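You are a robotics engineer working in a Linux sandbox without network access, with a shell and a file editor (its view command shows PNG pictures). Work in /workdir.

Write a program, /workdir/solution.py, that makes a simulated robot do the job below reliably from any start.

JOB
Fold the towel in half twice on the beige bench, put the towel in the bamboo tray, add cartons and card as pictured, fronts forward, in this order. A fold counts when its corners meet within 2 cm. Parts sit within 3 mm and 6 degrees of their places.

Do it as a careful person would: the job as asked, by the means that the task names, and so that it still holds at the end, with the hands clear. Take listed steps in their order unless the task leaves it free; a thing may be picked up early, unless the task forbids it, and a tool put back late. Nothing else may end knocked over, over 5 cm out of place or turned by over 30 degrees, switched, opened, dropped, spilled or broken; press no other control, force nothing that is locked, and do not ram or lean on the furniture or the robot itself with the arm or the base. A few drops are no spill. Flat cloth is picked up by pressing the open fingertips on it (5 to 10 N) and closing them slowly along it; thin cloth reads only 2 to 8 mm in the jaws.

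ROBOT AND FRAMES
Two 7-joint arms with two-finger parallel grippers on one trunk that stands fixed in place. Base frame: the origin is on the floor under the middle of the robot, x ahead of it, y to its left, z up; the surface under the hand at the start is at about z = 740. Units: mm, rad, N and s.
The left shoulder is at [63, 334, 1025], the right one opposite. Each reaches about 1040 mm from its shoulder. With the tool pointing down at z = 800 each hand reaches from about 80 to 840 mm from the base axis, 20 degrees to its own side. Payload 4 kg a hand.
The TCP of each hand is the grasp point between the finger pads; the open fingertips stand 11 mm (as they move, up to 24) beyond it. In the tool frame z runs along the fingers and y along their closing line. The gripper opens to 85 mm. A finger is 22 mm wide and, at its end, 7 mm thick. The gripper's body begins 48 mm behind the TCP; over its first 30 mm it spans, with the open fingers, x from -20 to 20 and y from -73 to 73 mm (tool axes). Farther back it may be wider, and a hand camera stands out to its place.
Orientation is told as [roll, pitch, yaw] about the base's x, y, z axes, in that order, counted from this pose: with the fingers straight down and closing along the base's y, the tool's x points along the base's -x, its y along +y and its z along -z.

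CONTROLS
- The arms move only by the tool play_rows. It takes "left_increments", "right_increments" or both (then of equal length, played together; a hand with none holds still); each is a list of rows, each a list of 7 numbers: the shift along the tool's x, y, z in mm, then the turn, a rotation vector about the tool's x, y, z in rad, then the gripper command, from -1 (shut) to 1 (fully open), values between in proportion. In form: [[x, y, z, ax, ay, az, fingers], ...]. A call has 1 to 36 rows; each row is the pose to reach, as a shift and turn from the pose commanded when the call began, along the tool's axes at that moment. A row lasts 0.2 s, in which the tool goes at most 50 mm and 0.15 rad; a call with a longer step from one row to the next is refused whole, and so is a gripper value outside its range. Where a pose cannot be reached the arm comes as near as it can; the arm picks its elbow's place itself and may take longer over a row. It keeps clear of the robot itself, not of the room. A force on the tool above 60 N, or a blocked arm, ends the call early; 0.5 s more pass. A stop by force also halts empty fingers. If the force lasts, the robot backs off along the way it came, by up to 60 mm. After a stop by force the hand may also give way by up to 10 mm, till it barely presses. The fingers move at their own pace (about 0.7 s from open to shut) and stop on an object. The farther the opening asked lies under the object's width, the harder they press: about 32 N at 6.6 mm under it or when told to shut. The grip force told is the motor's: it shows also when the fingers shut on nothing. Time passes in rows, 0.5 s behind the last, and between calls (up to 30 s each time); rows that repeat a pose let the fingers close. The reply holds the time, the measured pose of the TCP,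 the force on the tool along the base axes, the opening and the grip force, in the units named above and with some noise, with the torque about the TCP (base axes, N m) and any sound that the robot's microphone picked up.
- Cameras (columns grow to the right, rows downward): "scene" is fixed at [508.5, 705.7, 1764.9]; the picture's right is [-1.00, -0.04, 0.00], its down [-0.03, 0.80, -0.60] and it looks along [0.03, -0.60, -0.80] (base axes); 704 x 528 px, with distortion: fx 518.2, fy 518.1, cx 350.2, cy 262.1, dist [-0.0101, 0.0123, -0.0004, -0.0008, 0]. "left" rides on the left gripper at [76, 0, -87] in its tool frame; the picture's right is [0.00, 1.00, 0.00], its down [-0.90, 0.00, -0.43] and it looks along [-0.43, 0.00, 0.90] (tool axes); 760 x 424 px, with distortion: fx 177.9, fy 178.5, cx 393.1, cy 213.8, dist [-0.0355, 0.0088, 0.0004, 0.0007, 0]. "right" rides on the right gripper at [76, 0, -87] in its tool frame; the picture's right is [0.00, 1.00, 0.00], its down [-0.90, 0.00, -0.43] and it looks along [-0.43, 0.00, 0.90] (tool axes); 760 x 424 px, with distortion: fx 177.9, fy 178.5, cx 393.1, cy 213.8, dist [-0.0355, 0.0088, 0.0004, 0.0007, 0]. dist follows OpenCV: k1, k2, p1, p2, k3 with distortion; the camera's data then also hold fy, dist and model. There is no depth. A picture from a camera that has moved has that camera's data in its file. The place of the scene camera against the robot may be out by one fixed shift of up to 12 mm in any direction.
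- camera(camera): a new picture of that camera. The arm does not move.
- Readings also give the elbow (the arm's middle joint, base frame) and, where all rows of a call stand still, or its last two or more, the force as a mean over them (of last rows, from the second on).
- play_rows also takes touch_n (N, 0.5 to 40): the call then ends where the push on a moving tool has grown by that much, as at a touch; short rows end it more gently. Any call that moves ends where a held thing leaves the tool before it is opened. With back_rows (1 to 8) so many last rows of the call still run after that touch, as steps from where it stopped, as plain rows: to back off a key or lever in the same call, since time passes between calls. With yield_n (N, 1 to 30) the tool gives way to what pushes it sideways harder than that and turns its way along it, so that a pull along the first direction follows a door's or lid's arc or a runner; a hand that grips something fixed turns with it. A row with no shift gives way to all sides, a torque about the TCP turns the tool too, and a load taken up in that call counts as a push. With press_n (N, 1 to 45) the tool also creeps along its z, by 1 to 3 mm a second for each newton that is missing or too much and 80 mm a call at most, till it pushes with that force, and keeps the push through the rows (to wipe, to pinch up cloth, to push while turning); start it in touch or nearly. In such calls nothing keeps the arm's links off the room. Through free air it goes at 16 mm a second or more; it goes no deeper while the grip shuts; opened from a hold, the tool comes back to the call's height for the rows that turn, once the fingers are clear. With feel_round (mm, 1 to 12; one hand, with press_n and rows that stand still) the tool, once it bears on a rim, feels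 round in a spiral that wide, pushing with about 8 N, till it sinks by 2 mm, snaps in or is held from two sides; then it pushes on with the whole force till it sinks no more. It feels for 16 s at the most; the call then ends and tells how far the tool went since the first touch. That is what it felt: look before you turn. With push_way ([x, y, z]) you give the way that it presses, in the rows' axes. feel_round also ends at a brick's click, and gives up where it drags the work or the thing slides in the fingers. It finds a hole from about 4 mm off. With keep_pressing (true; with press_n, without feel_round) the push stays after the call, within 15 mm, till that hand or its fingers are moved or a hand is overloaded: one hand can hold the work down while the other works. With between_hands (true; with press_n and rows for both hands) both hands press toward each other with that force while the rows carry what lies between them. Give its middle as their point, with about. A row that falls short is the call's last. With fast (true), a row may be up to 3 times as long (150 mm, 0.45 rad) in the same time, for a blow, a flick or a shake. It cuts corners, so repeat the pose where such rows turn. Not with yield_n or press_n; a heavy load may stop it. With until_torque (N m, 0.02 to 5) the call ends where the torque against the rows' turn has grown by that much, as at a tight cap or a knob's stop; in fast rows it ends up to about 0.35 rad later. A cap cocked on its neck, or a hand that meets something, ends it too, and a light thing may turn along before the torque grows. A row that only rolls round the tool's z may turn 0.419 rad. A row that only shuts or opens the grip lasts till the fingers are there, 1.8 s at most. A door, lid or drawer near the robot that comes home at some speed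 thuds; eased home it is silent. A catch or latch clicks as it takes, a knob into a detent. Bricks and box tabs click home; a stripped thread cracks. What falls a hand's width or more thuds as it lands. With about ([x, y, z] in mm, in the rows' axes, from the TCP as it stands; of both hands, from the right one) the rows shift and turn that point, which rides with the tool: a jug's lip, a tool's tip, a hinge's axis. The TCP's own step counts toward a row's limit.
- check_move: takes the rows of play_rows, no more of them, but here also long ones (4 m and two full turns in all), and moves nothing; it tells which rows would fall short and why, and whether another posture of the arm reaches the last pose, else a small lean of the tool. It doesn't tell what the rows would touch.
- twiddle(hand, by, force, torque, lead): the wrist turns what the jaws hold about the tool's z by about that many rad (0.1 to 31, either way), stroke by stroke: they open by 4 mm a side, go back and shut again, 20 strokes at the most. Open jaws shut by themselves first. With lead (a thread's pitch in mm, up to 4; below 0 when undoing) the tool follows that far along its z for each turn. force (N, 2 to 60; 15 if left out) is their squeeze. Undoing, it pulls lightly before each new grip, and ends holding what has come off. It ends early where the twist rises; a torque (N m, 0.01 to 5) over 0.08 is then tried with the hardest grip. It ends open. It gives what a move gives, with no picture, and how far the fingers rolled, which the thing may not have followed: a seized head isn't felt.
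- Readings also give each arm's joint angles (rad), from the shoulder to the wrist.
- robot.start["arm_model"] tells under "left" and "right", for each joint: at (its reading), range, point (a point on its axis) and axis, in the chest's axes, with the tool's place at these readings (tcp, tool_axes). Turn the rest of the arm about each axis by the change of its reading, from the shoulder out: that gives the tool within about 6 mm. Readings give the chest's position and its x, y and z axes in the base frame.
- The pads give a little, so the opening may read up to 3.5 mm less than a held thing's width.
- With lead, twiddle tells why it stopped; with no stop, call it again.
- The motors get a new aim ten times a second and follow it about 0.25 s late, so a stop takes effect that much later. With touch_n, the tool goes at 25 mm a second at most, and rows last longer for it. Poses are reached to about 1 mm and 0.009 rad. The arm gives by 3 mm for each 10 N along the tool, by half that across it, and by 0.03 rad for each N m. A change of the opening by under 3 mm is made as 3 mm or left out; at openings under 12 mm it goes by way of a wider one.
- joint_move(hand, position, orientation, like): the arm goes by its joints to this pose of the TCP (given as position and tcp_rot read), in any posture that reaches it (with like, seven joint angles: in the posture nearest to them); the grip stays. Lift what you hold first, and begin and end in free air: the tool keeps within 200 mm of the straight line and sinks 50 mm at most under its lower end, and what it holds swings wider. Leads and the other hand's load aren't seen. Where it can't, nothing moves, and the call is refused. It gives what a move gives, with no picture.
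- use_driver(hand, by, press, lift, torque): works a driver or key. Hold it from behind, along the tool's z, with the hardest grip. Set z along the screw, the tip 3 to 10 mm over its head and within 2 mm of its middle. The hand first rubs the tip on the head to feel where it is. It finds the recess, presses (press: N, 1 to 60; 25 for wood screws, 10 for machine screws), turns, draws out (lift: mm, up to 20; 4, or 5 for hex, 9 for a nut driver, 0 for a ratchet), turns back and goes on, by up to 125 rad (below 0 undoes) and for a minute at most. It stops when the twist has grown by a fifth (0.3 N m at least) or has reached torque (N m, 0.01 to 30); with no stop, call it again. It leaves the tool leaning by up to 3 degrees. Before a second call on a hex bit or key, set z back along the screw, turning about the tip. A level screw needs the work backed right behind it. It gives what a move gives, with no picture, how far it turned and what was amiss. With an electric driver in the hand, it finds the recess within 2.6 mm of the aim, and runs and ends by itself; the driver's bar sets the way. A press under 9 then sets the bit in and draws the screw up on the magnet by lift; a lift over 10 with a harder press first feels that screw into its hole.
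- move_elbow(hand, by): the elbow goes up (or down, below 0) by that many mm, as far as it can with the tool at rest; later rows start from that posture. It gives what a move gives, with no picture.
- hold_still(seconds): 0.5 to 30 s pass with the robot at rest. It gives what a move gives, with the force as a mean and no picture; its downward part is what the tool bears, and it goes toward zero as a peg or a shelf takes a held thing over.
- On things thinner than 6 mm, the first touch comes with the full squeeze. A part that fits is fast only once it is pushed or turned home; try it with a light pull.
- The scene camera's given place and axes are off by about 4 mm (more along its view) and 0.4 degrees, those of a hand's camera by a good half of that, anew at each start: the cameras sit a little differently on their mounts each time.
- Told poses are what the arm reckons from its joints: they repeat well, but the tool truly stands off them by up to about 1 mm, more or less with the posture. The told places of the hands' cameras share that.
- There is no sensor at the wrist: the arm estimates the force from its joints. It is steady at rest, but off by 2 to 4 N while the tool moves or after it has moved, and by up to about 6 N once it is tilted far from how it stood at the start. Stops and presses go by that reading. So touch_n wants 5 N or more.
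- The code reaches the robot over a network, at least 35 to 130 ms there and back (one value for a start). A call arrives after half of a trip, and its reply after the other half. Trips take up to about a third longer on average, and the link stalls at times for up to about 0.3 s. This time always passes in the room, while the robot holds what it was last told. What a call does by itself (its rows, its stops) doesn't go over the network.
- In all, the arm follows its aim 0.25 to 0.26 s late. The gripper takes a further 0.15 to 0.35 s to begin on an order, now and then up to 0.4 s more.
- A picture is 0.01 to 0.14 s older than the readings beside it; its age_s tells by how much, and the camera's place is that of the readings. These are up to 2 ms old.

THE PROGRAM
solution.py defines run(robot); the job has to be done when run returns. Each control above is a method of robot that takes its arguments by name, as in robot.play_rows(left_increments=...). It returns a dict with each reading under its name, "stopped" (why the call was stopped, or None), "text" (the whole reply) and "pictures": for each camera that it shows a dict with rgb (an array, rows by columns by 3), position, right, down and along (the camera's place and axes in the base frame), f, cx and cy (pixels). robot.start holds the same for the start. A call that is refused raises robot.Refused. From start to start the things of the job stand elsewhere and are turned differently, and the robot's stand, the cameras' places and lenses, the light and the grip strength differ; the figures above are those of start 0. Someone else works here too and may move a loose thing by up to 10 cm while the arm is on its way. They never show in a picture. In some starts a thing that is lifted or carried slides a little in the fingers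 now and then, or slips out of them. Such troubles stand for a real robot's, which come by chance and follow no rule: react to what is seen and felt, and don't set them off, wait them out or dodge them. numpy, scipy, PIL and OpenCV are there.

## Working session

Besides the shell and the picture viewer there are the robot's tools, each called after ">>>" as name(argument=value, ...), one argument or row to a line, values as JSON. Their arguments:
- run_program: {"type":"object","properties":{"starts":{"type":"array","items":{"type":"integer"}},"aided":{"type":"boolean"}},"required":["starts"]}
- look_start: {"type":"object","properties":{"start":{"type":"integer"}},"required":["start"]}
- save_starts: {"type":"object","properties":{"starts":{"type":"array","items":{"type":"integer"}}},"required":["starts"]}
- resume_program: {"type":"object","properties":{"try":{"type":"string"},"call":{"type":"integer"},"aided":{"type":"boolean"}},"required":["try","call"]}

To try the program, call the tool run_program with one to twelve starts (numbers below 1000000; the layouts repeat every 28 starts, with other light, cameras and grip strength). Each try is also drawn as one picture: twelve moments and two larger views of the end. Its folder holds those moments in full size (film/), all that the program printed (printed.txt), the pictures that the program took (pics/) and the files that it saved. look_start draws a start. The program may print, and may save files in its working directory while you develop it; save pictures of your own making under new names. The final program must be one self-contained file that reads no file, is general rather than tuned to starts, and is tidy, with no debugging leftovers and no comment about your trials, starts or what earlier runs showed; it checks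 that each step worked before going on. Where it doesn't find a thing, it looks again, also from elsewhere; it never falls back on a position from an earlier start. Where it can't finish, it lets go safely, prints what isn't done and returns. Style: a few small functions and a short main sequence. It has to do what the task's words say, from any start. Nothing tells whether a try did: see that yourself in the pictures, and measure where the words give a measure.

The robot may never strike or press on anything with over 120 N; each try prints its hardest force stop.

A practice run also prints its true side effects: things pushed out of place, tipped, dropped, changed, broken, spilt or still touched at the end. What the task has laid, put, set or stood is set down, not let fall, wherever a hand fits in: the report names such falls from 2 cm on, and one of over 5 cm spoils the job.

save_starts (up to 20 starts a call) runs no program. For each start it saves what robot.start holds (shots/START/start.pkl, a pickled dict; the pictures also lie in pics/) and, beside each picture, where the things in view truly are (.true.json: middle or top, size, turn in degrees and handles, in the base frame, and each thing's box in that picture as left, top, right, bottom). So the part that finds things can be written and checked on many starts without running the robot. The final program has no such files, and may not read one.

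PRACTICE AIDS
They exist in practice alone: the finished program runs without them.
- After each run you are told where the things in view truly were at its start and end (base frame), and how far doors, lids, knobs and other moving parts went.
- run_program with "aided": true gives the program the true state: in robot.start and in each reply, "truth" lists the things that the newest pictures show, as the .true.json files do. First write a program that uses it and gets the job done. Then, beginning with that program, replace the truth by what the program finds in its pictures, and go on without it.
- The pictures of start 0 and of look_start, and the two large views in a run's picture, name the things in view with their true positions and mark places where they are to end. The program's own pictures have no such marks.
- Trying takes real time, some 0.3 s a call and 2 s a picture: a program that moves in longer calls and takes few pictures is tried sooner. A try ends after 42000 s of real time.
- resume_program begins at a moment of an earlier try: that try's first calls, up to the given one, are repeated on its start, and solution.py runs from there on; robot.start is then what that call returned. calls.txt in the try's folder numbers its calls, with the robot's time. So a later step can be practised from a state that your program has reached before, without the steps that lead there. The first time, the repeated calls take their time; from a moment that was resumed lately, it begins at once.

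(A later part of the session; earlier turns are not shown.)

```bash
cd /workdir; cat src/c_*.py src/e_*.py src/f_*.py
```

```text
# ---------------------------------------------------------------- finding the tray, the cartons and the card
# The tray's origin is under the middle of the towel's compartment, x toward the pockets. An item's
# origin is the middle of its foot, x along its width, and its front faces -y.

TRAY = [('bamboo', block((-104.4, 170), (-105.2, 105.6), (0, 29)), True),
        ('bamboo', np.array([[-108, -49.7, 24.6], [-127.4, -49.7, 24.6], [-127.4, 49.7, 24.6], [-108, 49.7, 24.6]]), False),
        ('dark', block((113, 160.8), (-74, -25.9), (29.8,)), True),
        ('dark', block((115, 158.8), (7.2, 76.6), (29.8,)), True),
        ('dark', block((-120.2, -115.3), (-36.4, 36.4), (24.6,)), True)]
TRAY_FLOOR = 5.0


class Item:
    """`sunk`: how deep it sits in its seat, `hold`: how far under its top it is gripped,
    `rest`: the height of its foot and how much of it is hidden where it is found."""

    def __init__(self, name, colour, size, seat, sunk, hold, rest=(0, 0)):
        self.name, self.colour, self.size = name, colour, np.array(size, float)
        self.sunk, self.hold, self.rest = sunk, hold, rest
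        self.seat = place_of([*seat, TRAY_FLOOR], -90)

    def corners(self, hidden=0):
        width, depth, height = self.size
        return block((-width / 2, width / 2), (-depth / 2, depth / 2), (hidden, height))

    def shape(self, hidden=0):
        return [(self.colour, self.corners(hidden), True)]

    def sideways(self):
        item = copy.copy(self)
        item.size = self.size[[1, 0, 2]]
        return item

    def upright(self):
        return [place_of(Z * (BENCH + self.rest[0]), yaw) for yaw in range(0, 180, 10)]

    def fallen(self):
        """Ways to lean or lie, on the bench or on the tray: tipped about y, with x upward."""
        turns = [turned(Z * yaw) @ turned(-Y * tilt) for tilt in (0, 25, 50, 72, 90) for yaw in range(0, 360, 15)]
        return [place_of(Z * (BENCH + raised - min(self.corners() @ axes[2])), axes=axes) for axes in turns for raised in (0, 26)]


WASH = Item('blue carton', 'blue', (44, 44, 135), (137, -51.2), sunk=25, hold=27)
CREAM = Item('pink carton', 'pink', (66, 40, 90), (137.4, 40.6), sunk=25, hold=26)
CARD = Item('price card', 'yellow', (70, 3, 62), (-117.7, -0.8), sunk=20, hold=10, rest=(5, 17))
ITEMS = [WASH, CREAM, CARD]


def tray_guesses(view):
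    """The likeliest places of the tray: a rim of wood with none around it."""
    xs, ys, across = np.arange(150, 950, 4.0), np.arange(-650, 350, 4.0), np.arange(-220, 221, 4.0)
    wood = np.nan_to_num(view.flat(view.colour('bamboo'), grid(place_of(Z * (BENCH + 25)), xs, ys)))
    tries = []
    for yaw in range(-32, 33, 4):
        x, y, _ = grid(place_of([0, 0, 0], -yaw), across, across).transpose(2, 0, 1)
        beyond = np.maximum(np.abs(x - 32) - 138, np.abs(y) - 106)
        rim, around = (beyond < 0) & ((beyond > -20) | (x > 100)), (beyond > 4) & (beyond < 24)
        score = cv2.filter2D(wood, -1, (rim / rim.sum() - around / around.sum()).astype(np.float32), borderType=cv2.BORDER_CONSTANT)
        row, column = np.unravel_index(np.argmax(score), score.shape)
        tries.append((score[row, column], place_of([xs[row], ys[column], BENCH], yaw)))
    return [place for _, place in sorted(tries, key=lambda each: -each[0])[:4]]


def tray_in(view, guess=None):
    """The tray's place in the view, or None."""
    def fitted(place):
        return fit([view], TRAY, place, (10, 10, 0.5, 0, 0, 4), (9, 6, 4, 2.5, 2))

    fits = [] if guess is None else [fitted(guess)]
    if not fits or fits[0][1] < 0.7:
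        fits += [fitted(fitted(place)[0]) for place in tray_guesses(view)]
    place, share = max(fits, key=lambda each: each[1])
    return place if share > 0.5 else None


def centroid(outline):
    moments = cv2.moments(outline)
    return np.array([moments['m10'], moments['m01']]) / max(moments['m00'], 1e-9)


def sightings(view, item, postures):
    """Where the view shows the item's colour in its outline, as (overlap, place), best first."""
    def matched(blob, place):
        middle = carried(place, corners).mean(axis=0)
        aim = view.point(centroid(blob), middle[2])
        for _ in range(3):
            place = place_of(aim - middle) @ place
            outline = cv2.convexHull(view.pixels(carried(place, corners)).astype(np.float32))
            middle = view.point(centroid(outline), middle[2])
        common = cv2.intersectConvexConvex(outline, blob)[0]
        return common / (cv2.contourArea(outline) + cv2.contourArea(blob) - common), place

    corners = item.corners(item.rest[1])
    mask = cv2.morphologyEx(np.nan_to_num(view.colour(item.colour)), cv2.MORPH_CLOSE, np.ones((3, 3)))
    contours = cv2.findContours(mask.astype(np.uint8), cv2.RETR_EXTERNAL, cv2.CHAIN_APPROX_SIMPLE)[0]
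    found = []
    for blob in [cv2.convexHull(contour).astype(np.float32) for contour in contours if cv2.contourArea(contour) > 25]:
        x, y, _ = view.point(centroid(blob), BENCH + 40)
        if 200 < x < 1000 and abs(y) < 700:
            found.append(max((matched(blob, place) for place in postures), key=lambda each: each[0]))
    return sorted(found, key=lambda each: -each[0])


def likely_places(view, item, tray, fallen=False):
    """The good sightings near the tray: of fallen cartons before the picture board, of standing items outside the rim."""
    def possible(place):
        x, y, _ = carried(np.linalg.inv(tray) @ place, Z * item.size[2] / 2)
        return abs(y) < 350 and (x < 350 if fallen else abs(x - 32) > 138 or abs(y) > 106)

    return [place for overlap, place in sightings(view, item, item.fallen() if fallen else item.upright())
            if overlap > 0.33 and possible(place)]


def standing(views, item, place):
    return fit(views, item.shape(item.rest[1]), place, (8, 8, 0.3, 0, 0, 8))


def levelled(item, place):
    """A fallen carton and its place, turned about its length so that its x points upward and its y is level."""
    turn = max((0, 90, 180, 270), key=lambda turn: place[2, :3] @ heading(turn) - 0.05 * bool(turn % 180))
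    across = at(place[:3, :3] @ heading(turn + 90), 0)
    axes = Rotation.align_vectors([across / np.linalg.norm(across), place[:3, 2]], [Y, Z], [1e3, 1])[0].as_matrix()
    half = Z * item.size[2] / 2
    return item.sideways() if turn % 180 else item, place_of(carried(place, half) - axes @ half, axes=axes)


# Print on the cartons' tops, as (weight, half width, nearest y, farthest y): the pink carton's dark
# date line, and the blue carton's white name and the dark thumb notch at its front edge.
TOP_PRINT = {CREAM: [(-2, 17, -9, -4), (1, 17, -13, -11), (1, 17, -2, 0)],
             WASH: [(2, 11, -1.5, 1.5), (-1, 11, 4, 7), (-1, 11, -7, -4),
                    (-2.5, 2.5, -16.7, -15.7), (1.25, 2.5, -14, -13), (1.25, 2.5, -19.7, -18.7),
                    (2.5, 14, -16.7, -15.7), (-1.25, 14, -14, -13), (-1.25, 14, -19.7, -18.7)]}


def front_scores(view, item, place, turns):
    """For each turn of the place, how much the view speaks for the item's front facing its -y."""
    scores = []
    for turn in turns:
        frame = place @ place_of(Z * item.size[2], turn)
        if item is CARD:
            facing = frame[:3, 1] @ (view.eye - frame[:3, 3]) / np.linalg.norm(view.eye - frame[:3, 3])
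            face = grid(frame @ place_of(-Z * 24, axes=turned(X * 90)), np.arange(-25, 26), np.arange(-16, 17))
            red, green, _ = cv2.split(view.flat(view.rgb, face) + 10)
            printed = np.std(np.log(red / green))
            scores.append(-np.sign(facing) * np.clip(printed - 0.06, -0.06, 0.06) * (abs(facing) > 0.4))
        else:
            bright = np.log(view.rgb.max(axis=2) + 5)
            scores.append(max(sum(weight * np.mean(view.flat(bright, grid(frame, np.linspace(-half, half, 15), np.linspace(near, far, 4) + slack)))
                                  for weight, half, near, far in TOP_PRINT[item]) for slack in (-0.8, 0, 0.8)))
    return np.nan_to_num(scores)


def top_score(view, item, place):
    """How much a lying carton's upper face speaks for this end being its top: heading there, bar code at the foot."""
    (width, depth, height), blue = item.size, item.colour == 'blue'
    face = grid(place @ place_of([width / 2, 0, height], axes=turned(Y * 90)), np.arange(height), np.arange(4 - depth / 2, depth / 2 - 3))
    bright = np.nan_to_num(np.log(view.flat(view.rgb, face)[..., :2].sum(axis=2) + 5))
    ink = cv2.morphologyEx(bright, cv2.MORPH_TOPHAT if blue else cv2.MORPH_BLACKHAT, np.ones((17, 1))).mean(axis=1)
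    coloured = view.flat(view.colour(item.colour), face)[-int(0.27 * height):-int(0.18 * height), 4:-4].mean()
    return (ink[10:19].mean() - 2 * ink[21:25].mean() if blue else ink[6:13].mean()) + (coloured < 0.4)


# ---------------------------------------------------------------- the cartons and the card

SLIDE = 42.0    # kept free under a carried item, in case it slides down in the fingers
HELD_SHADE = {'blue': 'bluish', 'pink': 'pink'}    # a held carton lies in the hand's shadow
NUDGES = [(0, 0), (0, 2), (0, -2), (1, 0), (-1, 0), (-5, 0), (0, 0), (0, 3.5), (0, -3.5), (1, 2), (-1, -2), (1, -2), (-1, 2)]
LOOKOUTS = [(480, -330, 1040), (500, -30, 1020), (600, -400, 980), (400, -420, 980), (600, -220, 980)]


def lookout(arms, point, yaw=-90.0, back=0.0):
    """The right hand's view with the tool at the point, or that far behind it as seen from the camera."""
    pose = tool_pose('right', place_of(point + back * heading(yaw), axes=axes_of(pose_of(point, yaw, 85))), 85)
    arms.travel('right', within_reach('right', pose, 715))
    return arms.view('right')


def find_tray(arms, guess=None):
    """The tray's place, and the view from right above it."""
    lookouts = [np.array(spot, float) for spot in LOOKOUTS]
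    for _ in range(8):
        view = lookout(arms, lookouts[0] if guess is None else carried(guess, [20, -60, 230]))
        tray = tray_in(view.without(), guess)
        if tray is not None and guess is not None and np.linalg.norm(tray[:3, 3] - guess[:3, 3]) < 40:
            return tray, view
        lookouts, guess = lookouts[1:] + lookouts[:1], tray
    raise Trouble('the tray was not found')


def examine(arms, item, place):
    """Looks closely at a standing item; returns it and its place, turned so that its front is its -y, or None."""
    turns = (0, 90, 180, 270) if item is WASH else (0, 180)
    facing = nearest_turn(yaw_of(place) + 90, -90, 180) if item is CARD else -90
    scores = np.zeros(len(turns))
    for yaw in (facing, facing - 180, facing):
        view = lookout(arms, at(place[:3, 3], 940 if item is WASH else CLEAR), yaw, -75 if item is CARD else 50)
        overlap, seen = next(iter(sightings(view, item, item.upright())), (0, None))
        if overlap < 0.5:
            return None
        seen, share = standing([view], item, seen)
        if share < 0.55:
            return None
        seen = place_of(seen[:3, 3], nearest_turn(yaw_of(seen), yaw_of(place), turns[1]))
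        scores = scores * (np.linalg.norm(seen[:3, 3] - place[:3, 3]) < 8) + front_scores(view, item, seen, turns)
        place = seen
        if np.diff(np.sort(scores))[-1] > 0.07:
            return item, place @ place_of([0, 0, 0], turns[np.argmax(scores)])
    return None


def survey(arms, item, place):
    """Looks at a fallen carton from two sides; returns it, as it has to be gripped, and its place, or None."""
    views = [lookout(arms, at(carried(place, Z * item.size[2] / 2), 940), yaw, -20) for yaw in (-160, -20)]
    fits = [(*fit(views, way.shape(), guess, (10, 10, 10, 8, 8, 8), (12, 8, 5, 3, 2)), way) for way in (item, item.sideways())
            for view in views for _, guess in sightings(view, way, way.fallen())[:1]]
    place, share, way = max(fits, key=lambda each: each[1], default=(None, 0, None))
    upright = [standing(views, item, guess)[1] for view in views for _, guess in sightings(view, item, item.upright())[:1]]
    if share < max([0.35, *upright]) + 0.2:
        return None
    ends = [place, place @ place_of(Z * way.size[2], axes=turned(X * 180))]
    return max((levelled(way, end) for end in ends),
               key=lambda end: sum(top_score(view, *end) for view in views) + 9 * (tilt_of(end[1]) < 55))


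def find_item(arms, item, tray, view, handled):
    """The item, as it has to be gripped, and its place, from what the view and, if need be, further views suggest."""
    for spot in LOOKOUTS + LOOKOUTS[:1]:
        for fallen in [False] if item is CARD else [handled, not handled]:
            for guess in likely_places(view, item, tray, fallen)[:2]:
                found = (survey if fallen else examine)(arms, item, guess)
                if found is not None:
                    return found
        view = lookout(arms, np.array(spot, float))
    raise Trouble('the %s was not found' % item.name)


def neighbours(view, item, tray):
    """The corners of the other items."""
    seated = [carried(tray @ other.seat, other.corners()) for other in ITEMS[:ITEMS.index(item)]]
    return seated + [carried(place, other.corners()) for other in ITEMS[ITEMS.index(item) + 1:]
                     for place in likely_places(view, other, tray)[:1]]


def holding(place, grasp, opening, rise=0.0):
    """The right hand's pose with an item at the place, raised by so much; `grasp` is the item's place in the tool."""
    return changed(tool_pose('right', place @ np.linalg.inv(grasp), opening), by=Z * rise)


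def choose_grasp(item, places):
    """From above by front and back, leaning only as much as the arm's reach asks."""
    def grasp(lean):
        point = [(item.size[0] / 2 - 14) * np.sin(np.radians(tilt)), 0, item.size[2] - max(item.hold - abs(lean - best), 10)]
        return np.linalg.inv(place_of(point, axes=turned(Y * lean) @ FINGERS_DOWN))

    def cost(lean):
        return max(stretch('right', [holding(place, grasp(lean), 0, 45) for place in places]), 724) + abs(lean - best) / 20

    tilt = tilt_of(places[0])
    best = min(0.85 * tilt, 78)
    return grasp(min(np.arange(best - 15, min(best + 16, 90)), key=cost))


def pick(arms, item, place, grasp):
    """Grips the item gently; returns its place in the tool."""
    depth, stands = item.size[1], tilt_of(place) == 0
    opening = min(depth + (20 if stands else 28), 85)
    arms.travel('right', holding(place, grasp, 85, item.hold + 30))
    if stands:
        seen, share = fit([arms.view('right')], item.shape(item.rest[1]), place, (0.5 if item is CARD else 3, 3, 0.3, 0, 0, 2))
        if share < 0.4 or np.linalg.norm(seen[:3, 3] - place[:3, 3]) > 5:
            raise Trouble('the %s is no longer where it was' % item.name)
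        place = seen
    arms.move('right', holding(place, grasp, opening, item.hold + 30))
    if arms.feel('right', holding(place, grasp, opening)) and stands:
        raise Trouble('the fingers met something at the %s' % item.name)
    arms.grip('right', max(depth - 4, 0))
    if not is_held(arms, item):
        raise Trouble('the %s is not between the fingers' % item.name)
    held = np.linalg.inv(tool_place(arms.pose('right'))) @ place
    return place_of([held[0, 3], 0, held[2, 3]], axes=grasp[:3, :3])


def is_held(arms, item):
    depth = item.size[1]
    return arms.opening['right'] < depth and abs(arms.width('right') - depth) < min(depth / 2, 2.5)


def held_place(arms, grasp):
    return tool_place(arms.pose('right')) @ grasp


def card_slide(view, place):
    """How far the held card has slid down. It is seen edge on between the fingers, where its far top corner tells."""
    downward = place @ place_of(CARD.size * [0.5, 0, 1], axes=turned(Y * 90))
    yellow = (view.flat(view.colour('yellow'), grid(downward, np.arange(-9, 40), np.arange(-3, 4))) > 0.5).any(axis=1)
    return np.argmax(yellow) - 10 if yellow.any() else 0


def seen_in_hand(arms, view, item, grasp):
    """The item's place in the tool, as it may have slid or swung."""
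    if not is_held(arms, item):
        raise Trouble('the %s has slipped out' % item.name)
    if item is CARD:
        return grasp @ place_of(-Z * card_slide(view, held_place(arms, grasp)))
    shape = [(HELD_SHADE[item.colour], item.corners(), True)]
    guesses = [place_of(-Z * slide) @ held_place(arms, place_of([0, 0, 0], axes=turned(Y * swing)) @ grasp)
               for swing in (0, -6, 6) for slide in range(-6, 25, 5)]
    seen, share = max((fit([view], shape, guess, (4, 0.7, 4, 0.2, 1.5, 0.3)) for guess in guesses), key=lambda each: each[1])
    if share < 0.4:
        raise Trouble('the %s is not seen in the fingers' % item.name)
    return np.linalg.inv(tool_place(arms.pose('right'))) @ seen


def way_round(start, goal, obstacles):
    """The corner of the shortest way with one corner that keeps off the (point, radius) obstacles, or None."""
    def free(a, b):
        line = np.linspace(a, b, 30)
        return all(np.linalg.norm(line - point, axis=1).min() >= min(radius, np.linalg.norm(start - point) - 1)
                   for point, radius in obstacles)

    corners = [np.array([x, y]) for x in np.arange(max(start[0], goal[0]), min(start[0], goal[0]) - 250, -20)
               for y in np.linspace(start[1], goal[1], 9)]
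    corners.sort(key=lambda corner: np.linalg.norm(corner - start) + np.linalg.norm(corner - goal))
    return next((corner for corner in corners if free(start, corner) and free(corner, goal)), None)


def lift(arms, item, grasp, goal, others):
    """Lifts the held item over the tray's rim, or over the other items where no way leads round them.

    Returns the poses that take it on to above the goal."""
    def radius(corners, point):
        return np.linalg.norm((corners - point)[:, :2], axis=1).max()

    now, own = arms.pose('right'), carried(held_place(arms, grasp), item.corners())
    for level in sorted([BENCH + 30] + [other[:, 2].max() for other in others]):
        corner = way_round(now[:2], holding(goal, grasp, 0)[:2],
                           [(other.mean(axis=0)[:2], radius(other, other.mean(axis=0)) + radius(own, now[:3]) + 12)
                            for other in others if other[:, 2].max() > level])
        if corner is not None:
            break
    lifted = changed(now, by=Z * (level + SLIDE - own[:, 2].min()))
    over = holding(goal, grasp, now[6], level + SLIDE - carried(goal, item.corners())[:, 2].min())
    arms.move('right', lifted, step=15)
    return np.array([*corner, *(lifted + over)[2:] / 2]), over


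def carry(arms, item, grasp, goal, others):
    """Lifts the held item, makes sure that it has stayed in place in the fingers, and takes it to above the goal."""
    way = lift(arms, item, grasp, goal, others)
    if np.linalg.norm((seen_in_hand(arms, arms.view('right'), item, grasp) - grasp)[:3, 3]) > 12:
        raise Trouble('the %s has slid in the fingers' % item.name)
    arms.move('right', *way, step=25)


def aim(arms, item, grasp, tray, seat):
    """Holds the item just over a seat of the tray, by what the camera sees of both; returns grasp and tray as seen."""
    for look in range(4):
        view = arms.view('right')
        held = seen_in_hand(arms, view, item, grasp)
        tray = tray_in(view.without(carried(held_place(arms, held), item.corners())), tray)
        if tray is None:
            raise Trouble('the tray is no longer where it was')
        if look and np.linalg.norm((held_place(arms, held) - tray @ seat)[:2, 3]) < 0.6:
            break
        arms.move('right', holding(tray @ seat, held, arms.opening['right'], 45), step=15)
    return held, tray


def insert(arms, item, grasp, tray):
    """Lowers the held item till it stands on the floor of its seat; returns the tray's place.

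    It is in once its foot has sunk well under the rim, or under the highest point at which it was stopped."""
    rim = BENCH + TRAY_FLOOR + item.sunk
    for nudge in NUDGES:
        seat = place_of([*nudge, 0]) @ item.seat
        held, tray = aim(arms, item, grasp, tray, seat)
        above = arms.pose('right')
        arms.feel('right', holding(tray @ seat, held, above[6], -8))
        foot = held_place(arms, seen_in_hand(arms, arms.view('right'), item, grasp))[2, 3]
        if foot < rim - 6:
            return tray
        rim = max(rim, foot)
        arms.move('right', above, step=15)
    raise Trouble('the %s does not go into its seat' % item.name)


def stand_up(arms, item, grasp, place, spot, others):
    """Takes a fallen carton to a free spot, tips it upright and sets it down."""
    def tipped(tilt):
        return spot @ place_of([item.size[2] * 0.7 * np.sin(np.radians(tilt)), 0, 0], axes=turned(-Y * tilt))

    carry(arms, item, grasp, tipped(tilt_of(place)), others)
    opening = arms.opening['right']
    arms.move('right', *[holding(tipped(tilt), grasp, opening, 30 + tilt / 2) for tilt in np.linspace(tilt_of(place), 0, 7)], step=20)
    held = seen_in_hand(arms, arms.view('right'), item, grasp)
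    arms.feel('right', holding(spot, held, opening, -8))


def put_back(arms, item, grasp, place, others):
    """Sets the held item down where it came from, to grip it anew."""
    with suppress(Trouble):
        grasp = seen_in_hand(arms, arms.view('right'), item, grasp)
    if np.linalg.norm((held_place(arms, grasp) - place)[:2, 3]) > 10:
        arms.move('right', *lift(arms, item, grasp, place, others), step=25)
    arms.feel('right', holding(place, grasp, arms.opening['right'], -6))


def let_go(arms, item):
    arms.grip('right', min(item.size[1] + 20, 85))
    arms.move('right', changed(arms.pose('right'), by=Z * (item.hold + 35)), step=20)


def is_seated(view, item, tray):
    seat, middle = tray @ item.seat, Z * item.size[2] / 2
    seen, share = fit([view], item.shape(item.sunk), seat, (4, 1.5, 2, 3, 0, 4))
    return share > 0.5 and np.linalg.norm(carried(seen, middle) - carried(seat, middle)) < 5


def add_item(arms, item, tray):
    """Stands one item in its seat; returns the tray's place."""
    why, handled = 'the %s does not stay in its seat' % item.name, False
    for _ in range(10):
        tray, view = find_tray(arms, tray)
        if handled and is_seated(view, item, tray):
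            return tray
        others = neighbours(view, item, tray)
        found, place = find_item(arms, item, tray, view, handled)
        fallen, handled = tilt_of(place) > 0, True
        grasp = choose_grasp(found, [place] if fallen else [place, tray @ item.seat])
        try:
            grasp = pick(arms, found, place, grasp)
            if fallen:
                stand_up(arms, found, grasp, place, place_of([540, tray[1, 3] + 210, BENCH], 200), others)
            else:
                carry(arms, item, grasp, tray @ item.seat, others)
                tray = insert(arms, item, grasp, tray)
        except Trouble as trouble:
            why = trouble
            if is_held(arms, found):
                put_back(arms, found, grasp, place, others)
        let_go(arms, found)
        if fallen:
            arms.park('right')
    raise Trouble(why)


# ---------------------------------------------------------------- the job

def run(robot):
    arms = Arms(robot)
    to_do = ['fold the towel twice', 'put the towel in the tray'] + ['add the ' + item.name for item in ITEMS]
    try:
        arms.clear()
        tray = find_tray(arms)[0]
        cloth = fold_towel(arms, tray)
        to_do.pop(0)
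        tray = stow_towel(arms, cloth, tray)
        to_do.pop(0)
        for item in ITEMS:
            tray = add_item(arms, item, tray)
            to_do.pop(0)
    except Trouble as trouble:
        print('Not done: %s (%s).' % ('; '.join(to_do), trouble))
    arms.clear()
```

```bash
cd /workdir; cat src/d_*.py
```

```text
# ---------------------------------------------------------------- finding the towel
# The towel's origin is its middle on the bench, x the way that runs most nearly ahead.

Cloth = namedtuple('Cloth', 'place size whole view')
FAR_LEFT_EDGES = [('teal', np.array([[-100, 0, 10], [-8, 0, 10], [0, -8, 10], [0, -90, 10]]), False)]
TOWEL_LOOKOUTS = [(520, 200), (450, 420), (650, 300), (650, 50), (450, 0), (520, 200)]
# By the number of folds: the height of its outline, from how high it is looked at, and the outline's size.
LAYERED = [(5, 260, (320, 320)), (8, 170, (165, 327)), (15, 150, (166, 166))]


def largest(mask):
    """The mask's largest patch, filled in."""
    contours = cv2.findContours(mask.astype(np.uint8), cv2.RETR_EXTERNAL, cv2.CHAIN_APPROX_NONE)[0]
    return cv2.drawContours(np.zeros(mask.shape, np.uint8), sorted(contours, key=cv2.contourArea)[-1:], -1, 1, cv2.FILLED)


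def grown(mask, pixels):
    return cv2.dilate(mask, cv2.getStructuringElement(cv2.MORPH_ELLIPSE, (2 * pixels + 1,) * 2))


def towel_in(view, height):
    """The tightest rectangle round the towel in the view, or None."""
    points = grid(place_of(Z * (BENCH + height)), np.arange(150, 1100, 1.5), np.arange(-550, 750, 1.5))
    rgb = view.flat(view.without().rgb, points)
    near = largest(grown((view.flat(view.colour('teal'), points) > 0.5).astype(np.uint8), 9))
    red, _, blue = cv2.split(rgb / np.nanmedian(rgb[grown(near, 6) > near], axis=0))
    mask = cv2.morphologyEx(near * (blue - red > 0.19), cv2.MORPH_OPEN, np.ones((3, 3)))
    mask = largest(cv2.morphologyEx(mask, cv2.MORPH_CLOSE, np.ones((13, 13))))
    if mask.sum() < 2000:
        return None
    middle, _, angle = cv2.minAreaRect(points[mask > 0][:, :2].astype(np.float32))
    place = place_of(at(middle, BENCH), nearest_turn(angle, 0, 90))
    size = np.ptp(carried(np.linalg.inv(place), points[mask > 0]), axis=0)[:2] + 1
    return Cloth(place, size, not np.isnan(red[grown(mask, 3) > 0]).any(), view)


def find_towel(arms, point, folds):
    """The towel, seen whole from right above by the left hand, with the outline that so many good folds give it."""
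    height, above, size = LAYERED[folds]
    for elsewhere in TOWEL_LOOKOUTS:
        pose = touching('left', place_of(at(point, BENCH)), (0, 0.55 * above, above), 90, (-22, 0), 85)
        arms.travel('left', within_reach('left', pose, 715))
        cloth = towel_in(arms.view('left'), height)
        if cloth is not None and cloth.whole and np.abs(cloth.size - size).max() < (20 if folds else 50):
            return cloth
        point, above = elsewhere if cloth is None else cloth.place[:2, 3], min(above + 30, 300)
    raise Trouble('the towel was not found lying %s' % ('flat', 'in half', 'in quarters')[folds])


def far_left_corner(view, guess):
    corner, share = fit([view.without()], FAR_LEFT_EDGES, guess, (15, 15, 0.1, 0, 0, 3), (24, 12, 6, 4, 3))
    return corner if share > 0.5 else guess


def top_step(cloth):
    """How far the folded towel's top layer ends short of its outline, by the shadow along that layer's edge."""
    points = grid(cloth.place @ place_of(at(cloth.size / 2, 18)), np.arange(-33, -11), np.arange(10, -46, -1))
    red, green, blue = cv2.split(cloth.view.flat(cloth.view.rgb, points))
    teal = (green - red).mean(axis=0)
    profile = np.log(green + blue).mean(axis=0)[max(np.argmax(teal > teal[-1] / 2) - 2, 0):][:34]
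    rise = profile[4:] - profile[:-4]
    edges = (rise[1:-1] > 0.07) & (rise[1:-1] >= np.maximum(rise[:-2], rise[2:]))
    return max(np.flatnonzero(edges) + 3, default=0)


def lies_in(view, place, height, size):
    """Whether the view shows the towel inside a rectangle at that height over the place, and none of it just outside."""
    xs, ys = (np.arange(-side / 2 - 8, side / 2 + 8) for side in size)
    teal = view.flat(view.colour('teal'), grid(place @ place_of(Z * height), xs, ys)) > 0.5
    rim = (np.abs(xs[:, None]) > size[0] / 2) | (np.abs(ys) > size[1] / 2)
    return teal[~rim].mean() > 0.2 and teal[rim].mean() < 0.03


# ---------------------------------------------------------------- folding the towel and laying it in the tray

def touching(hand, place, point, yaw, lean, opening, edge=0.0):
    """The pose with the fingertips, or their `edge` along tool x, at a point of the place; all in that place's axes."""
    axes = turned(Y * lean[1]) @ turned(X * lean[0]) @ turned(Z * yaw) @ FINGERS_DOWN
    return tool_pose(hand, place @ place_of(point - axes @ [edge, 0, 23.5 - opening ** 2 / 580], axes=axes), opening)


def pressing(arms, hands, force, rows=[(0, None)] * 5):
    """Presses the fingertips down while the hands go through rows of (shift, opening)."""
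    down = np.mean([-axes_of(arms.pose(hand))[2] for hand in hands], axis=0)
    arms.both({hand: [changed(arms.pose(hand), shift, opening=opening) for shift, opening in rows] for hand in hands},
              press_n=force, push_way=down.tolist(), step=10)


def press_on(arms, poses, force):
    arms.both({hand: [pose] for hand, pose in poses.items()})
    for _ in range(3):
        pressing(arms, poses, force)
        if all(arms.reading[hand + '_ft_force'][2] > 0.7 * force for hand in poses):
            return


def sweep(start, end, still):
    """Rows from one opening to another, in which the finger that `still` points to stays where it is."""
    openings = np.linspace(start, end, int(abs(end - start) / (4.5 if np.any(still) else 8)) + 1)
    return [(still * (start - before) / 2, opening) for before, opening in zip(openings, [*openings[1:], end])]


def spread(arms, hands, opening, still=0 * Y):
    """Lets pinched cloth go, smoothing it with the opening fingertips, and lifts the hands off."""
    pressing(arms, hands, 4)
    pressing(arms, hands, 4, sweep(17, opening, still))
    arms.both({hand: [changed(arms.pose(hand), z=CLEAR)] for hand in hands}, step=30)


def pinch(arms, poses, force, thickness, still=0 * Y):
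    """Presses the open fingertips on the cloth and closes them along it; tells whether they lift at least that thickness."""
    press_on(arms, poses, force)
    wide = max(pose[6] for pose in poses.values())
    rows = sweep(wide, 14, still)[:-1]
    pressing(arms, poses, force, rows + [(still * (wide - 14) / 2, 0), (still * (wide - thickness - 3) / 2, 0)])
    for _ in range(3):
        if max(map(arms.width, poses)) > 26:
            pressing(arms, poses, force / 2)
    held = {hand: arms.pose(hand) for hand in poses}
    lost = arms.play({hand: [changed(pose, by=Z * 22)] for hand, pose in held.items()}, step=11)
    if not lost and min(map(arms.width, poses)) >= thickness:
        return True
    arms.both({hand: [changed(pose, by=Z * 4)] for hand, pose in held.items()}, step=11)
    spread(arms, poses, wide + 8, still)
    return False


def slide_towel(arms, towel, goal):
    """Draws the flat towel to the goal under the left hand's fingertips."""
    way = at(goal, BENCH) - towel[:3, 3]
    yaw = nearest_turn(np.degrees(np.arctan2(way[1], way[0])), 30, 180)
    start = pose_of(towel[:3, 3] + way * 120 / np.linalg.norm(way) + Z * 27, yaw, 60)
    arms.travel('left', changed(start, by=Z * 60))
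    press_on(arms, {'left': start}, 6)
    pressing(arms, ['left'], 6, [(way, None)])
    arms.move('left', changed(arms.pose('left'), z=CLEAR))


def on_middle_line(place, *steps):
    """Both hands' paths near their own side edges of the towel, leaning outward."""
    def pose(hand, ahead, height, opening, forward=0.0, twist=0.0):
        spot = place @ place_of([ahead, 132 * SIDE[hand], height], twist)
        return touching(hand, spot, np.zeros(3), 90 * SIDE[hand], (-22 * SIDE[hand], -forward), opening, -11)

    return {hand: [pose(hand, *step) for step in steps] for hand in SIDE}


def stretch_to_lift(towel):
    return max(stretch(hand, path) for hand, path in on_middle_line(towel, (0, 9, 32), (0, 184, 0)).items())


def strip_place(tray):
    """Where the towel is to lie after its first fold: beside the tray, in reach of both hands."""
    x = np.clip(tray[0, 3] - 60, 415, 560)
    return place_of([x, max(tray[1, 3] + 170, 16, 554 - np.sqrt(705 ** 2 - (x - 33) ** 2)) + 157, BENCH])


def fold_once(arms, cloth, tray):
    """Lifts the towel by its middle line with both hands and lays it down doubled; tells whether it did.

    The twisted pinch leaves the upper layer 8 mm to the left, which the second fold takes back."""
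    towel = cloth.place
    if stretch_to_lift(towel) > 720:
        goals = [place_of(tray[:3, 3] + [x, y, 0], yaw_of(towel)) for x in (40, 20, 0) for y in (350, 330, 310)]
        slide_towel(arms, towel, min(goals, key=lambda goal: max(stretch_to_lift(goal), 706))[:3, 3])
        return False
    arms.both(on_middle_line(towel, (0, 150, 85)))
    sights = [towel_in(arms.view(hand), 5) for hand in SIDE]
    if any(sight is None or np.linalg.norm((sight.place - towel)[:3, 3]) > 18 for sight in sights):
        return False
    seen = place_of(np.mean([sight.place[:3, 3] for sight in sights], axis=0),
                    np.mean([nearest_turn(yaw_of(sight.place), yaw_of(towel), 90) for sight in sights]))
    if not pinch(arms, {hand: on_middle_line(seen, (1.7 + 2.4 * SIDE[hand], 9, 32, 0, -22))[hand][0] for hand in SIDE}, 7, 1):
        return False
    strip = strip_place(tray)
    lift, swing = on_middle_line(seen, (0, 184, 0)), on_middle_line(strip, (260, 174, 0, 28))
    arms.both({hand: lift[hand] + swing[hand] for hand in SIDE}, step=35)
    arms.both(on_middle_line(strip, (210, 151, 0, 28), (160, 141, 0, 28), (125, 127, 0, 22), (90, 105, 0, 17), (-40, 16, 0, 10)), step=17)
    arms.both(on_middle_line(strip, (-40, 17, 30, 10), (-44, 38, 30)), step=14)
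    arms.both({hand: [changed(arms.pose(hand), z=CLEAR)] for hand in SIDE})
    return True


def fold_again(arms, cloth, _):
    """With the left hand, turns the strip's right end over onto its left end; tells whether it did."""
    def on_strip(along, height, lean, opening=0):
        return touching('left', corner, np.array([-83, along, height]), 180, (lean, 0), opening)

    def arc(turns):
        return [on_strip(first + (end - first) * (1 - np.cos(turn)) / 2, 8 + 20 * turn / np.pi + 124 * np.sin(turn),
                         8 - 33 * min(1, turn / 2.2)) for turn in turns * np.pi / 30]

    start, first, end = 9 - cloth.size[1], 26 - cloth.size[1], -45
    corner = place_of(far_left_corner(cloth.view, cloth.place @ place_of(at(cloth.size / 2, 0)))[:3, 3], yaw_of(cloth.place))
    arms.travel('left', on_strip(start, 110, 8, 40))
    if not lies_in(arms.view('left'), cloth.place, 10, cloth.size + 24):
        return False
    if not pinch(arms, {'left': on_strip(start, 15, 8, 40)}, 18, 2, corner[:3, 1]):
        return False
    arms.move('left', *arc(np.arange(3, 16)), step=15)
    corner = far_left_corner(arms.view('left'), corner)
    arms.move('left', *arc(np.arange(16, 31)), step=15)
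    arms.move('left', *[on_strip(end + along, height, -25, 30) for along, height in ((8, 36), (8, 36), (55, 53), (55, 148))], step=15)
    return True


def attempt(step, arms, cloth, tray):
    """Does a step with the towel; if the cloth is lost or a hand is stopped, lets go and tells that it did not work."""
    try:
        return step(arms, cloth, tray)
    except Trouble:
        arms.clear()
        return False


def fold_towel(arms, tray):
    """Folds the towel twice on the bench; returns it as last seen."""
    point, folds = tray[:2, 3] + [70, 370], 0
    for _ in range(9):
        cloth = find_towel(arms, point, folds)
        if folds == 2:
            return even_up(arms, 'left', cloth, 14, lambda last: find_towel(arms, last.place[:2, 3] + [0, 20], 2))
        point = cloth.place[:2, 3]
        if attempt((fold_once, fold_again)[folds], arms, cloth, tray):
            point, folds = point + [0, 65] if folds else strip_place(tray)[:2, 3] + [38, 0], folds + 1
        arms.park('right')
    raise Trouble('the towel was not pinched up')


def tug_top(arms, hand, cloth):
    """Pinches the folded towel's top layer near its open end and draws it a little that way."""
    def near_end(height):
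        return touching(hand, cloth.place, np.array([10, cloth.size[1] / 2 - 40, height]), 180 * SIDE[hand], (0, 0), 24)

    way = cloth.place[:3, 1]
    arms.travel(hand, near_end(100))
    press_on(arms, {hand: near_end(30)}, 8)
    pressing(arms, [hand], 8, sweep(24, 14, way)[:-1] + [(way * 5, 0), (way * 9.5, 0)])
    arms.play({hand: [changed(arms.pose(hand), by=way * along + Z * up) for along, up in ((0, 8), (15, 8), (15, 2))]}, step=6)
    spread(arms, [hand], 32, -way)


def even_up(arms, hand, cloth, allowed, find_again):
    """Makes the top layer's corner meet the others, where it lies shorter than allowed; returns the towel as last seen."""
    for _ in range(3):
        if top_step(cloth) > allowed:
            tug_top(arms, hand, cloth)
            cloth = find_again(cloth)
    return cloth


def pat_down(arms, tray):
    """Flattens the ridge that the pinch has left in the towel."""
    ridge = touching('right', tray, np.array([0, -28, 45]), -90, (0, 0), 30)
    arms.travel('right', changed(ridge, by=Z * 25))
    press_on(arms, {'right': ridge}, 10)


def trail_in(arms, cloth, tray):
    """With the right hand, takes the folded towel near its last crease and trails it into the tray."""
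    def near_crease(place, along, height, opening=0):
        return touching('right', place, np.array([0, along + 47 - cloth.size[1] / 2, height]), -180, (0, -lean), opening)

    for lean in range(0, 30, 3):
        if stretch('right', [near_crease(cloth.place, 0, height) for height in (20, 100)]) < 722:
            break
    arms.move('left', pose_of([cloth.place[0, 3] - 35, max(cloth.place[1, 3] + 160, 420), 960], 90, 85, (-40, 0)))
    arms.travel('right', near_crease(cloth.place, 0, 100, 62))
    if not lies_in(arms.view('right'), cloth.place, 18, cloth.size + 24):
        return
    if not pinch(arms, {'right': near_crease(cloth.place, 0, 28, 62)}, 18, 13, cloth.place[:3, 1]):
        return
    arms.move('right', near_crease(cloth.place, 23, 45), near_crease(tray, 205, 72), step=15)
    seen = tray_in(arms.view('right').without(), tray)
    tray = tray if seen is None else seen
    arms.move('right', *[near_crease(tray, *step) for step in ((125, 72), (85, 30), (16, 21))], step=15)
    spread(arms, ['right'], 70, tray[:3, 1])
    pat_down(arms, tray)


def stowed(tray, view):
    """The folded towel as it lies in the tray."""
    return Cloth(tray @ place_of([-8, 2, 6]), np.array(LAYERED[2][2]), True, view)


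def stow_towel(arms, cloth, tray):
    """Puts the folded towel in the tray; returns the tray's place."""
    for _ in range(4):
        attempt(trail_in, arms, cloth, tray)
        tray, view = find_tray(arms, tray)
        if lies_in(view, tray, 27, (204, 204)):
            arms.park('left')
            if top_step(even_up(arms, 'right', stowed(tray, view), 16, lambda _: stowed(*find_tray(arms, tray)))) > 20:
                print('Not done: the corners of the towel do not meet within 2 cm.')
            return tray
        arms.park('right')
        cloth = find_towel(arms, cloth.place[:2, 3], 2)
    raise Trouble('the towel does not lie in the tray')
```

```bash
cd /workdir; ls runs/059_start714; cat src/dbg.py; cat dev/full.py
```

```text
calls.txt
film
film.png
log.txt
pics
printed.txt
shots.pkl
solution.py


# ---- development overlay
import traceback, os, pickle, time, builtins
np.set_printoptions(precision=1, suppress=True, linewidth=220)
_log = open('log.txt', 'w'); _shots = []
def log(*a): builtins.print(*a, file=_log, flush=True)
def variant(n):
    for k in range(n):
        try:
            os.close(os.open('/tmp/variant_%d' % k, os.O_CREAT | os.O_EXCL)); return k
        except FileExistsError: pass
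    return 0
def thing(T, name, key='centre'):
    T = T['truth'] if isinstance(T, dict) and 'truth' in T else T
    T = T.get('things', []) if isinstance(T, dict) else (T or [])
    return next((t for t in T if t['name'] == name and key in t), None)
_play, _TAG, TRUTH = Arms.play, [''], {}
def note_truth(r):
    T = r.get('truth'); T = T.get('things', []) if isinstance(T, dict) else (T or [])
    for t in T: TRUTH[t['name'] + ('' if 'centre' in t else ' top')] = t
def _dplay(self, paths, step=45.0, **o):
    r = _play(self, paths, step, **o); L = self.reading; note_truth(L)
    extra = [l[:200] for l in L['text'].split('\n') if not l.startswith(('left_', 'right_', 'chest', 'clock')) and 'joints allow' not in l]
    log('  [%.0f]' % L['clock'], ' | '.join('%s %s e=%s F=%s w=%s ff=%s q7=%.1f q3=%.1f' % (h[0], np.round(self.pose(h)[:6]).astype(int).tolist(), np.round((self.pose(h) - paths[h][-1])[:6], 1).tolist(), L[h + '_ft_force'], L[h + '_gripper_width'], L[h + '_finger_force'], L[h + '_joint angles'][6], L[h + '_joint angles'][2]) for h in paths).replace(', ', ','), list(o), r or '', 'NOTE %s' % extra if extra else '')
    return r
def _dpicture(self, camera, tag=None):
    import sys
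    r = self.robot.camera(camera=camera); note_truth(r); pic = r['pictures'][camera]
    tag = tag or sys._getframe(1).f_code.co_name + ':' + sys._getframe(2).f_code.co_name
    log('  pic', len(_shots), camera, tag)
    _shots.append(dict(tag=tag, cam=camera, pic=pic, truth=r.get('truth'), pose={h: self.pose(h) for h in SIDE}, width={h: self.width(h) for h in SIDE}))
    return pic
Arms.play, Arms.picture = _dplay, _dpicture
def save():
    out = []
    for s in _shots:
        s = dict(s); s['pic'] = dict(s['pic']); s['pic']['rgb'] = cv2.imencode('.png', s['pic']['rgb'])[1]; out.append(s)
    pickle.dump(out, open('shots.pkl', 'wb'))
def note(*a): log('#', *a)
def traced(*names):
    def fmt(v):
        if isinstance(v, np.ndarray) and v.shape == (4, 4): return '<%.1f,%.1f,%.1f|%.1f>' % (*v[:3, 3], yaw_of(v))
        if isinstance(v, Item): return v.colour
        if isinstance(v, Cloth): return fmt(v.place) + str(np.round(v.size).tolist()).replace(', ', ',')
        if isinstance(v, (tuple, list)): return '(' + ','.join(fmt(k) for k in v[:6]) + ')'
        if isinstance(v, np.ndarray) and v.shape == (8, 3): return str(np.round(v.mean(axis=0)).tolist())
        if isinstance(v, (View, Arms)): return ''
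        if isinstance(v, (float, np.floating)): return '%.2f' % v
        if isinstance(v, np.ndarray): return str(np.round(v, 2).tolist()).replace(', ', ',')[:200]
        return str(v)[:200]
    for n in names:
        def wrap(f, n=n):
            def g(*a, **k):
                try: r = f(*a, **k)
                except Trouble as t: log('!', n, str(t)[:150]); raise
                log('>', n, *[fmt(x) for x in a if isinstance(x, (Item, str))], '=', fmt(r)); return r
            return g
        if n in globals(): globals()[n] = wrap(globals()[n])
P = dict(m=2, dx=2, back=50, lean=0)
def corners_now(tag, ref=None):
    T = TRUTH.get('towel')
    if not T or 'own_corners' not in T: log('GAP', tag, 'unknown'); return None
    O = np.array(T['own_corners'], float)
    if tag == 'fold1':
        log('GAP1 top-bottom right', (O[2] - O[1]).astype(int).tolist(), 'left', (O[3] - O[0]).astype(int).tolist(), 'at', O[0].astype(int).tolist(), 'top', T['top_z'])
    else:
        log('GAP', tag, '%.0f' % max(np.linalg.norm(p[:2] - q[:2]) for p in O for q in O), 'rel', (O - [*O[0, :2], 740]).astype(int).tolist(), 'top', T['top_z'])
    return O

NAMES = {'blue': 'large wash carton', 'pink': 'small cream carton', 'yellow': 'price card'}
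def true_rel(item):
    t, T = TRUTH.get(NAMES[item.colour]), TRUTH.get('bamboo tray')
    if not t or not T: return 'unknown'
    tray = place_of(np.array(T['centre'], float), T['yaw'] + 90) @ place_of([-21, 0, -15])
    return '%s yaw %s tilt %s' % (np.round(carried(np.linalg.inv(tray), t['centre']) - item.seat[:3, 3] - Z * item.size[2] / 2).astype(int).tolist(), t['yaw'], t.get('tilt'))
def after(name, f):
    g = globals()[name]
    def h(*a, **k):
        r = g(*a, **k); f(r, *a, **k); return r
    globals()[name] = h
def _fits():
    import sys
    g, last = fit, []
    def h(views, shape, place, *a, **k):
        r = g(views, shape, place, *a, **k); last.append((r[1], np.linalg.norm((r[0] - place)[:3, 3]))); return r
    globals()['fit'] = h
    for n in ('camera_mount', 'tray_in', 'standing', 'far_left_corner', 'pick', 'seen_in_hand', 'is_seated', 'survey'):
        def wrap(f, n=n):
            def w(*a, **k):
                i = len(last); who = sys._getframe(1).f_code.co_name
                try: return f(*a, **k)
                finally:
                    if last[i:]: log('FIT', n + (':' + who if n in ('tray_in', 'seen_in_hand') else '') + ''.join(':' + x.colour for x in a if isinstance(x, Item)), '%.2f %.1f' % max(last[i:]))
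            return w
        globals()[n] = wrap(globals()[n])
_fits()
def standard():
    traced('survey', 'neighbours', 'stand_up', 'put_back', 'pinch', 'find_towel', 'far_left_corner', 'lies_in', 'slide_towel', 'find_tray', 'examine', 'pick', 'aim', 'insert', 'is_seated', 'way_round', 'carry', 'add_item', 'fold_towel', 'stow_towel', 'find_item')
    after('find_towel', lambda r, a, p, folds: folds and corners_now('fold%d' % folds))
    after('top_step', lambda r, c: log('GAP step', r))
    after('card_slide', lambda r, v, p: log('CARD slide', r, 'true', np.round(carried(p, Z * 31)[2] - TRUTH.get('price card', {}).get('centre', [0, 0, 0])[2])))
    after('stowed', lambda r, *a: corners_now('st'))
    after('front_scores', lambda r, v, item, *k: log('FIT front:' + item.colour, '%.2f 0' % np.diff(np.sort(r))[-1]))
    def _lies(r, view, place, height, size):
        out = []
        for less in (0, 8):
            sz = np.array(size) - less
            xs, ys = (np.arange(-side / 2 - 8, side / 2 + 8) for side in sz)
            teal = view.flat(view.colour('teal'), grid(place @ place_of(Z * height), xs, ys)) > 0.5
            rim = (np.abs(xs[:, None]) > sz[0] / 2) | (np.abs(ys) > sz[1] / 2)
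            out += [teal[~rim].mean(), teal[rim].mean()]
        log('FIT lies%d' % height, '%.2f %.1f' % (out[0], out[1] * 100)); log('FIT lies%d-8' % height, '%.2f %.1f' % (out[2], out[3] * 100))
        if height == 27: corners_now('tray')
    after('lies_in', _lies)
    after('aim', lambda r, a, item, *k: log('AIM', item.colour, true_rel(item)))
    after('is_seated', lambda r, v, item, t: log('SEAT', item.colour, r, true_rel(item)))
    after('survey', lambda r, a, item, p: log('SURV', item.colour, r and (r[0].size.tolist(), np.round(carried(r[1], Z * item.size[2] / 2)).tolist(), round(tilt_of(r[1]))), 'true', *[TRUTH.get(NAMES[item.colour], {}).get(k) for k in ('centre', 'tilt')]))
    after('examine', lambda r, a, item, p: log('  true', TRUTH.get(NAMES[item.colour], {}).get('centre'), TRUTH.get(NAMES[item.colour], {}).get('yaw')))
def guarded(f, robot):
    log('variant', variant(12))
    try: f(robot)
    except Exception: log('! CRASH', traceback.format_exc()); print('CRASH')
    finally: save()
standard()
_run = run
def run(robot): guarded(_run, robot)
```

```bash
cd /workdir; grep -n "AIM\|SEAT\|Trouble\|^!" runs/059_start714/log.txt | head -80
```

```text
135:! carry stopped in row 5 (right hand): the held thing left the tool; the commanded pose is now the measured one
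144:SEAT blue False [-253, -178, -6] yaw 175.0 tilt 0
183:AIM blue [-1, 1, 48] yaw -90.0 tilt 0
196:SEAT blue True [-1, 1, 0] yaw -90.0 tilt 0
240:AIM pink [-5, 1, 47] yaw -90.0 tilt 1
262:AIM pink [-7, 2, 47] yaw -90.0 tilt 2
284:AIM pink [-6, -2, 47] yaw -90.0 tilt 2
306:AIM pink [-8, 0, 48] yaw -90.0 tilt 1
328:AIM pink [-8, 1, 46] yaw -90.0 tilt 1
350:AIM pink [-10, 1, 47] yaw -90.0 tilt 1
372:AIM pink [-11, -1, 47] yaw -90.0 tilt 1
394:AIM pink [-13, 2, 47] yaw -90.0 tilt 1
416:AIM pink [-11, -4, 48] yaw -90.0 tilt 1
438:AIM pink [-13, 0, 47] yaw -90.0 tilt 1
460:AIM pink [-12, -2, 48] yaw -90.0 tilt 1
482:AIM pink [-12, -4, 46] yaw -90.0 tilt 1
504:AIM pink [-12, 0, 47] yaw -90.0 tilt 0
509:! insert the pink carton does not go into its seat
525:SEAT pink False [-69, -219, -5] yaw 152.0 tilt 0
552:! carry stopped in row 5 (right hand): the held thing left the tool; the commanded pose is now the measured one
561:SEAT pink False [-61, -228, -5] yaw 154.0 tilt 0
609:AIM pink [-1, 2, 48] yaw -90.0 tilt 1
622:SEAT pink True [-1, 3, 1] yaw -89.0 tilt 0
657:AIM yellow [-1, 2, 45] yaw -90.0 tilt 0
670:SEAT yellow True [-1, 2, 1] yaw -90.0 tilt 2
```

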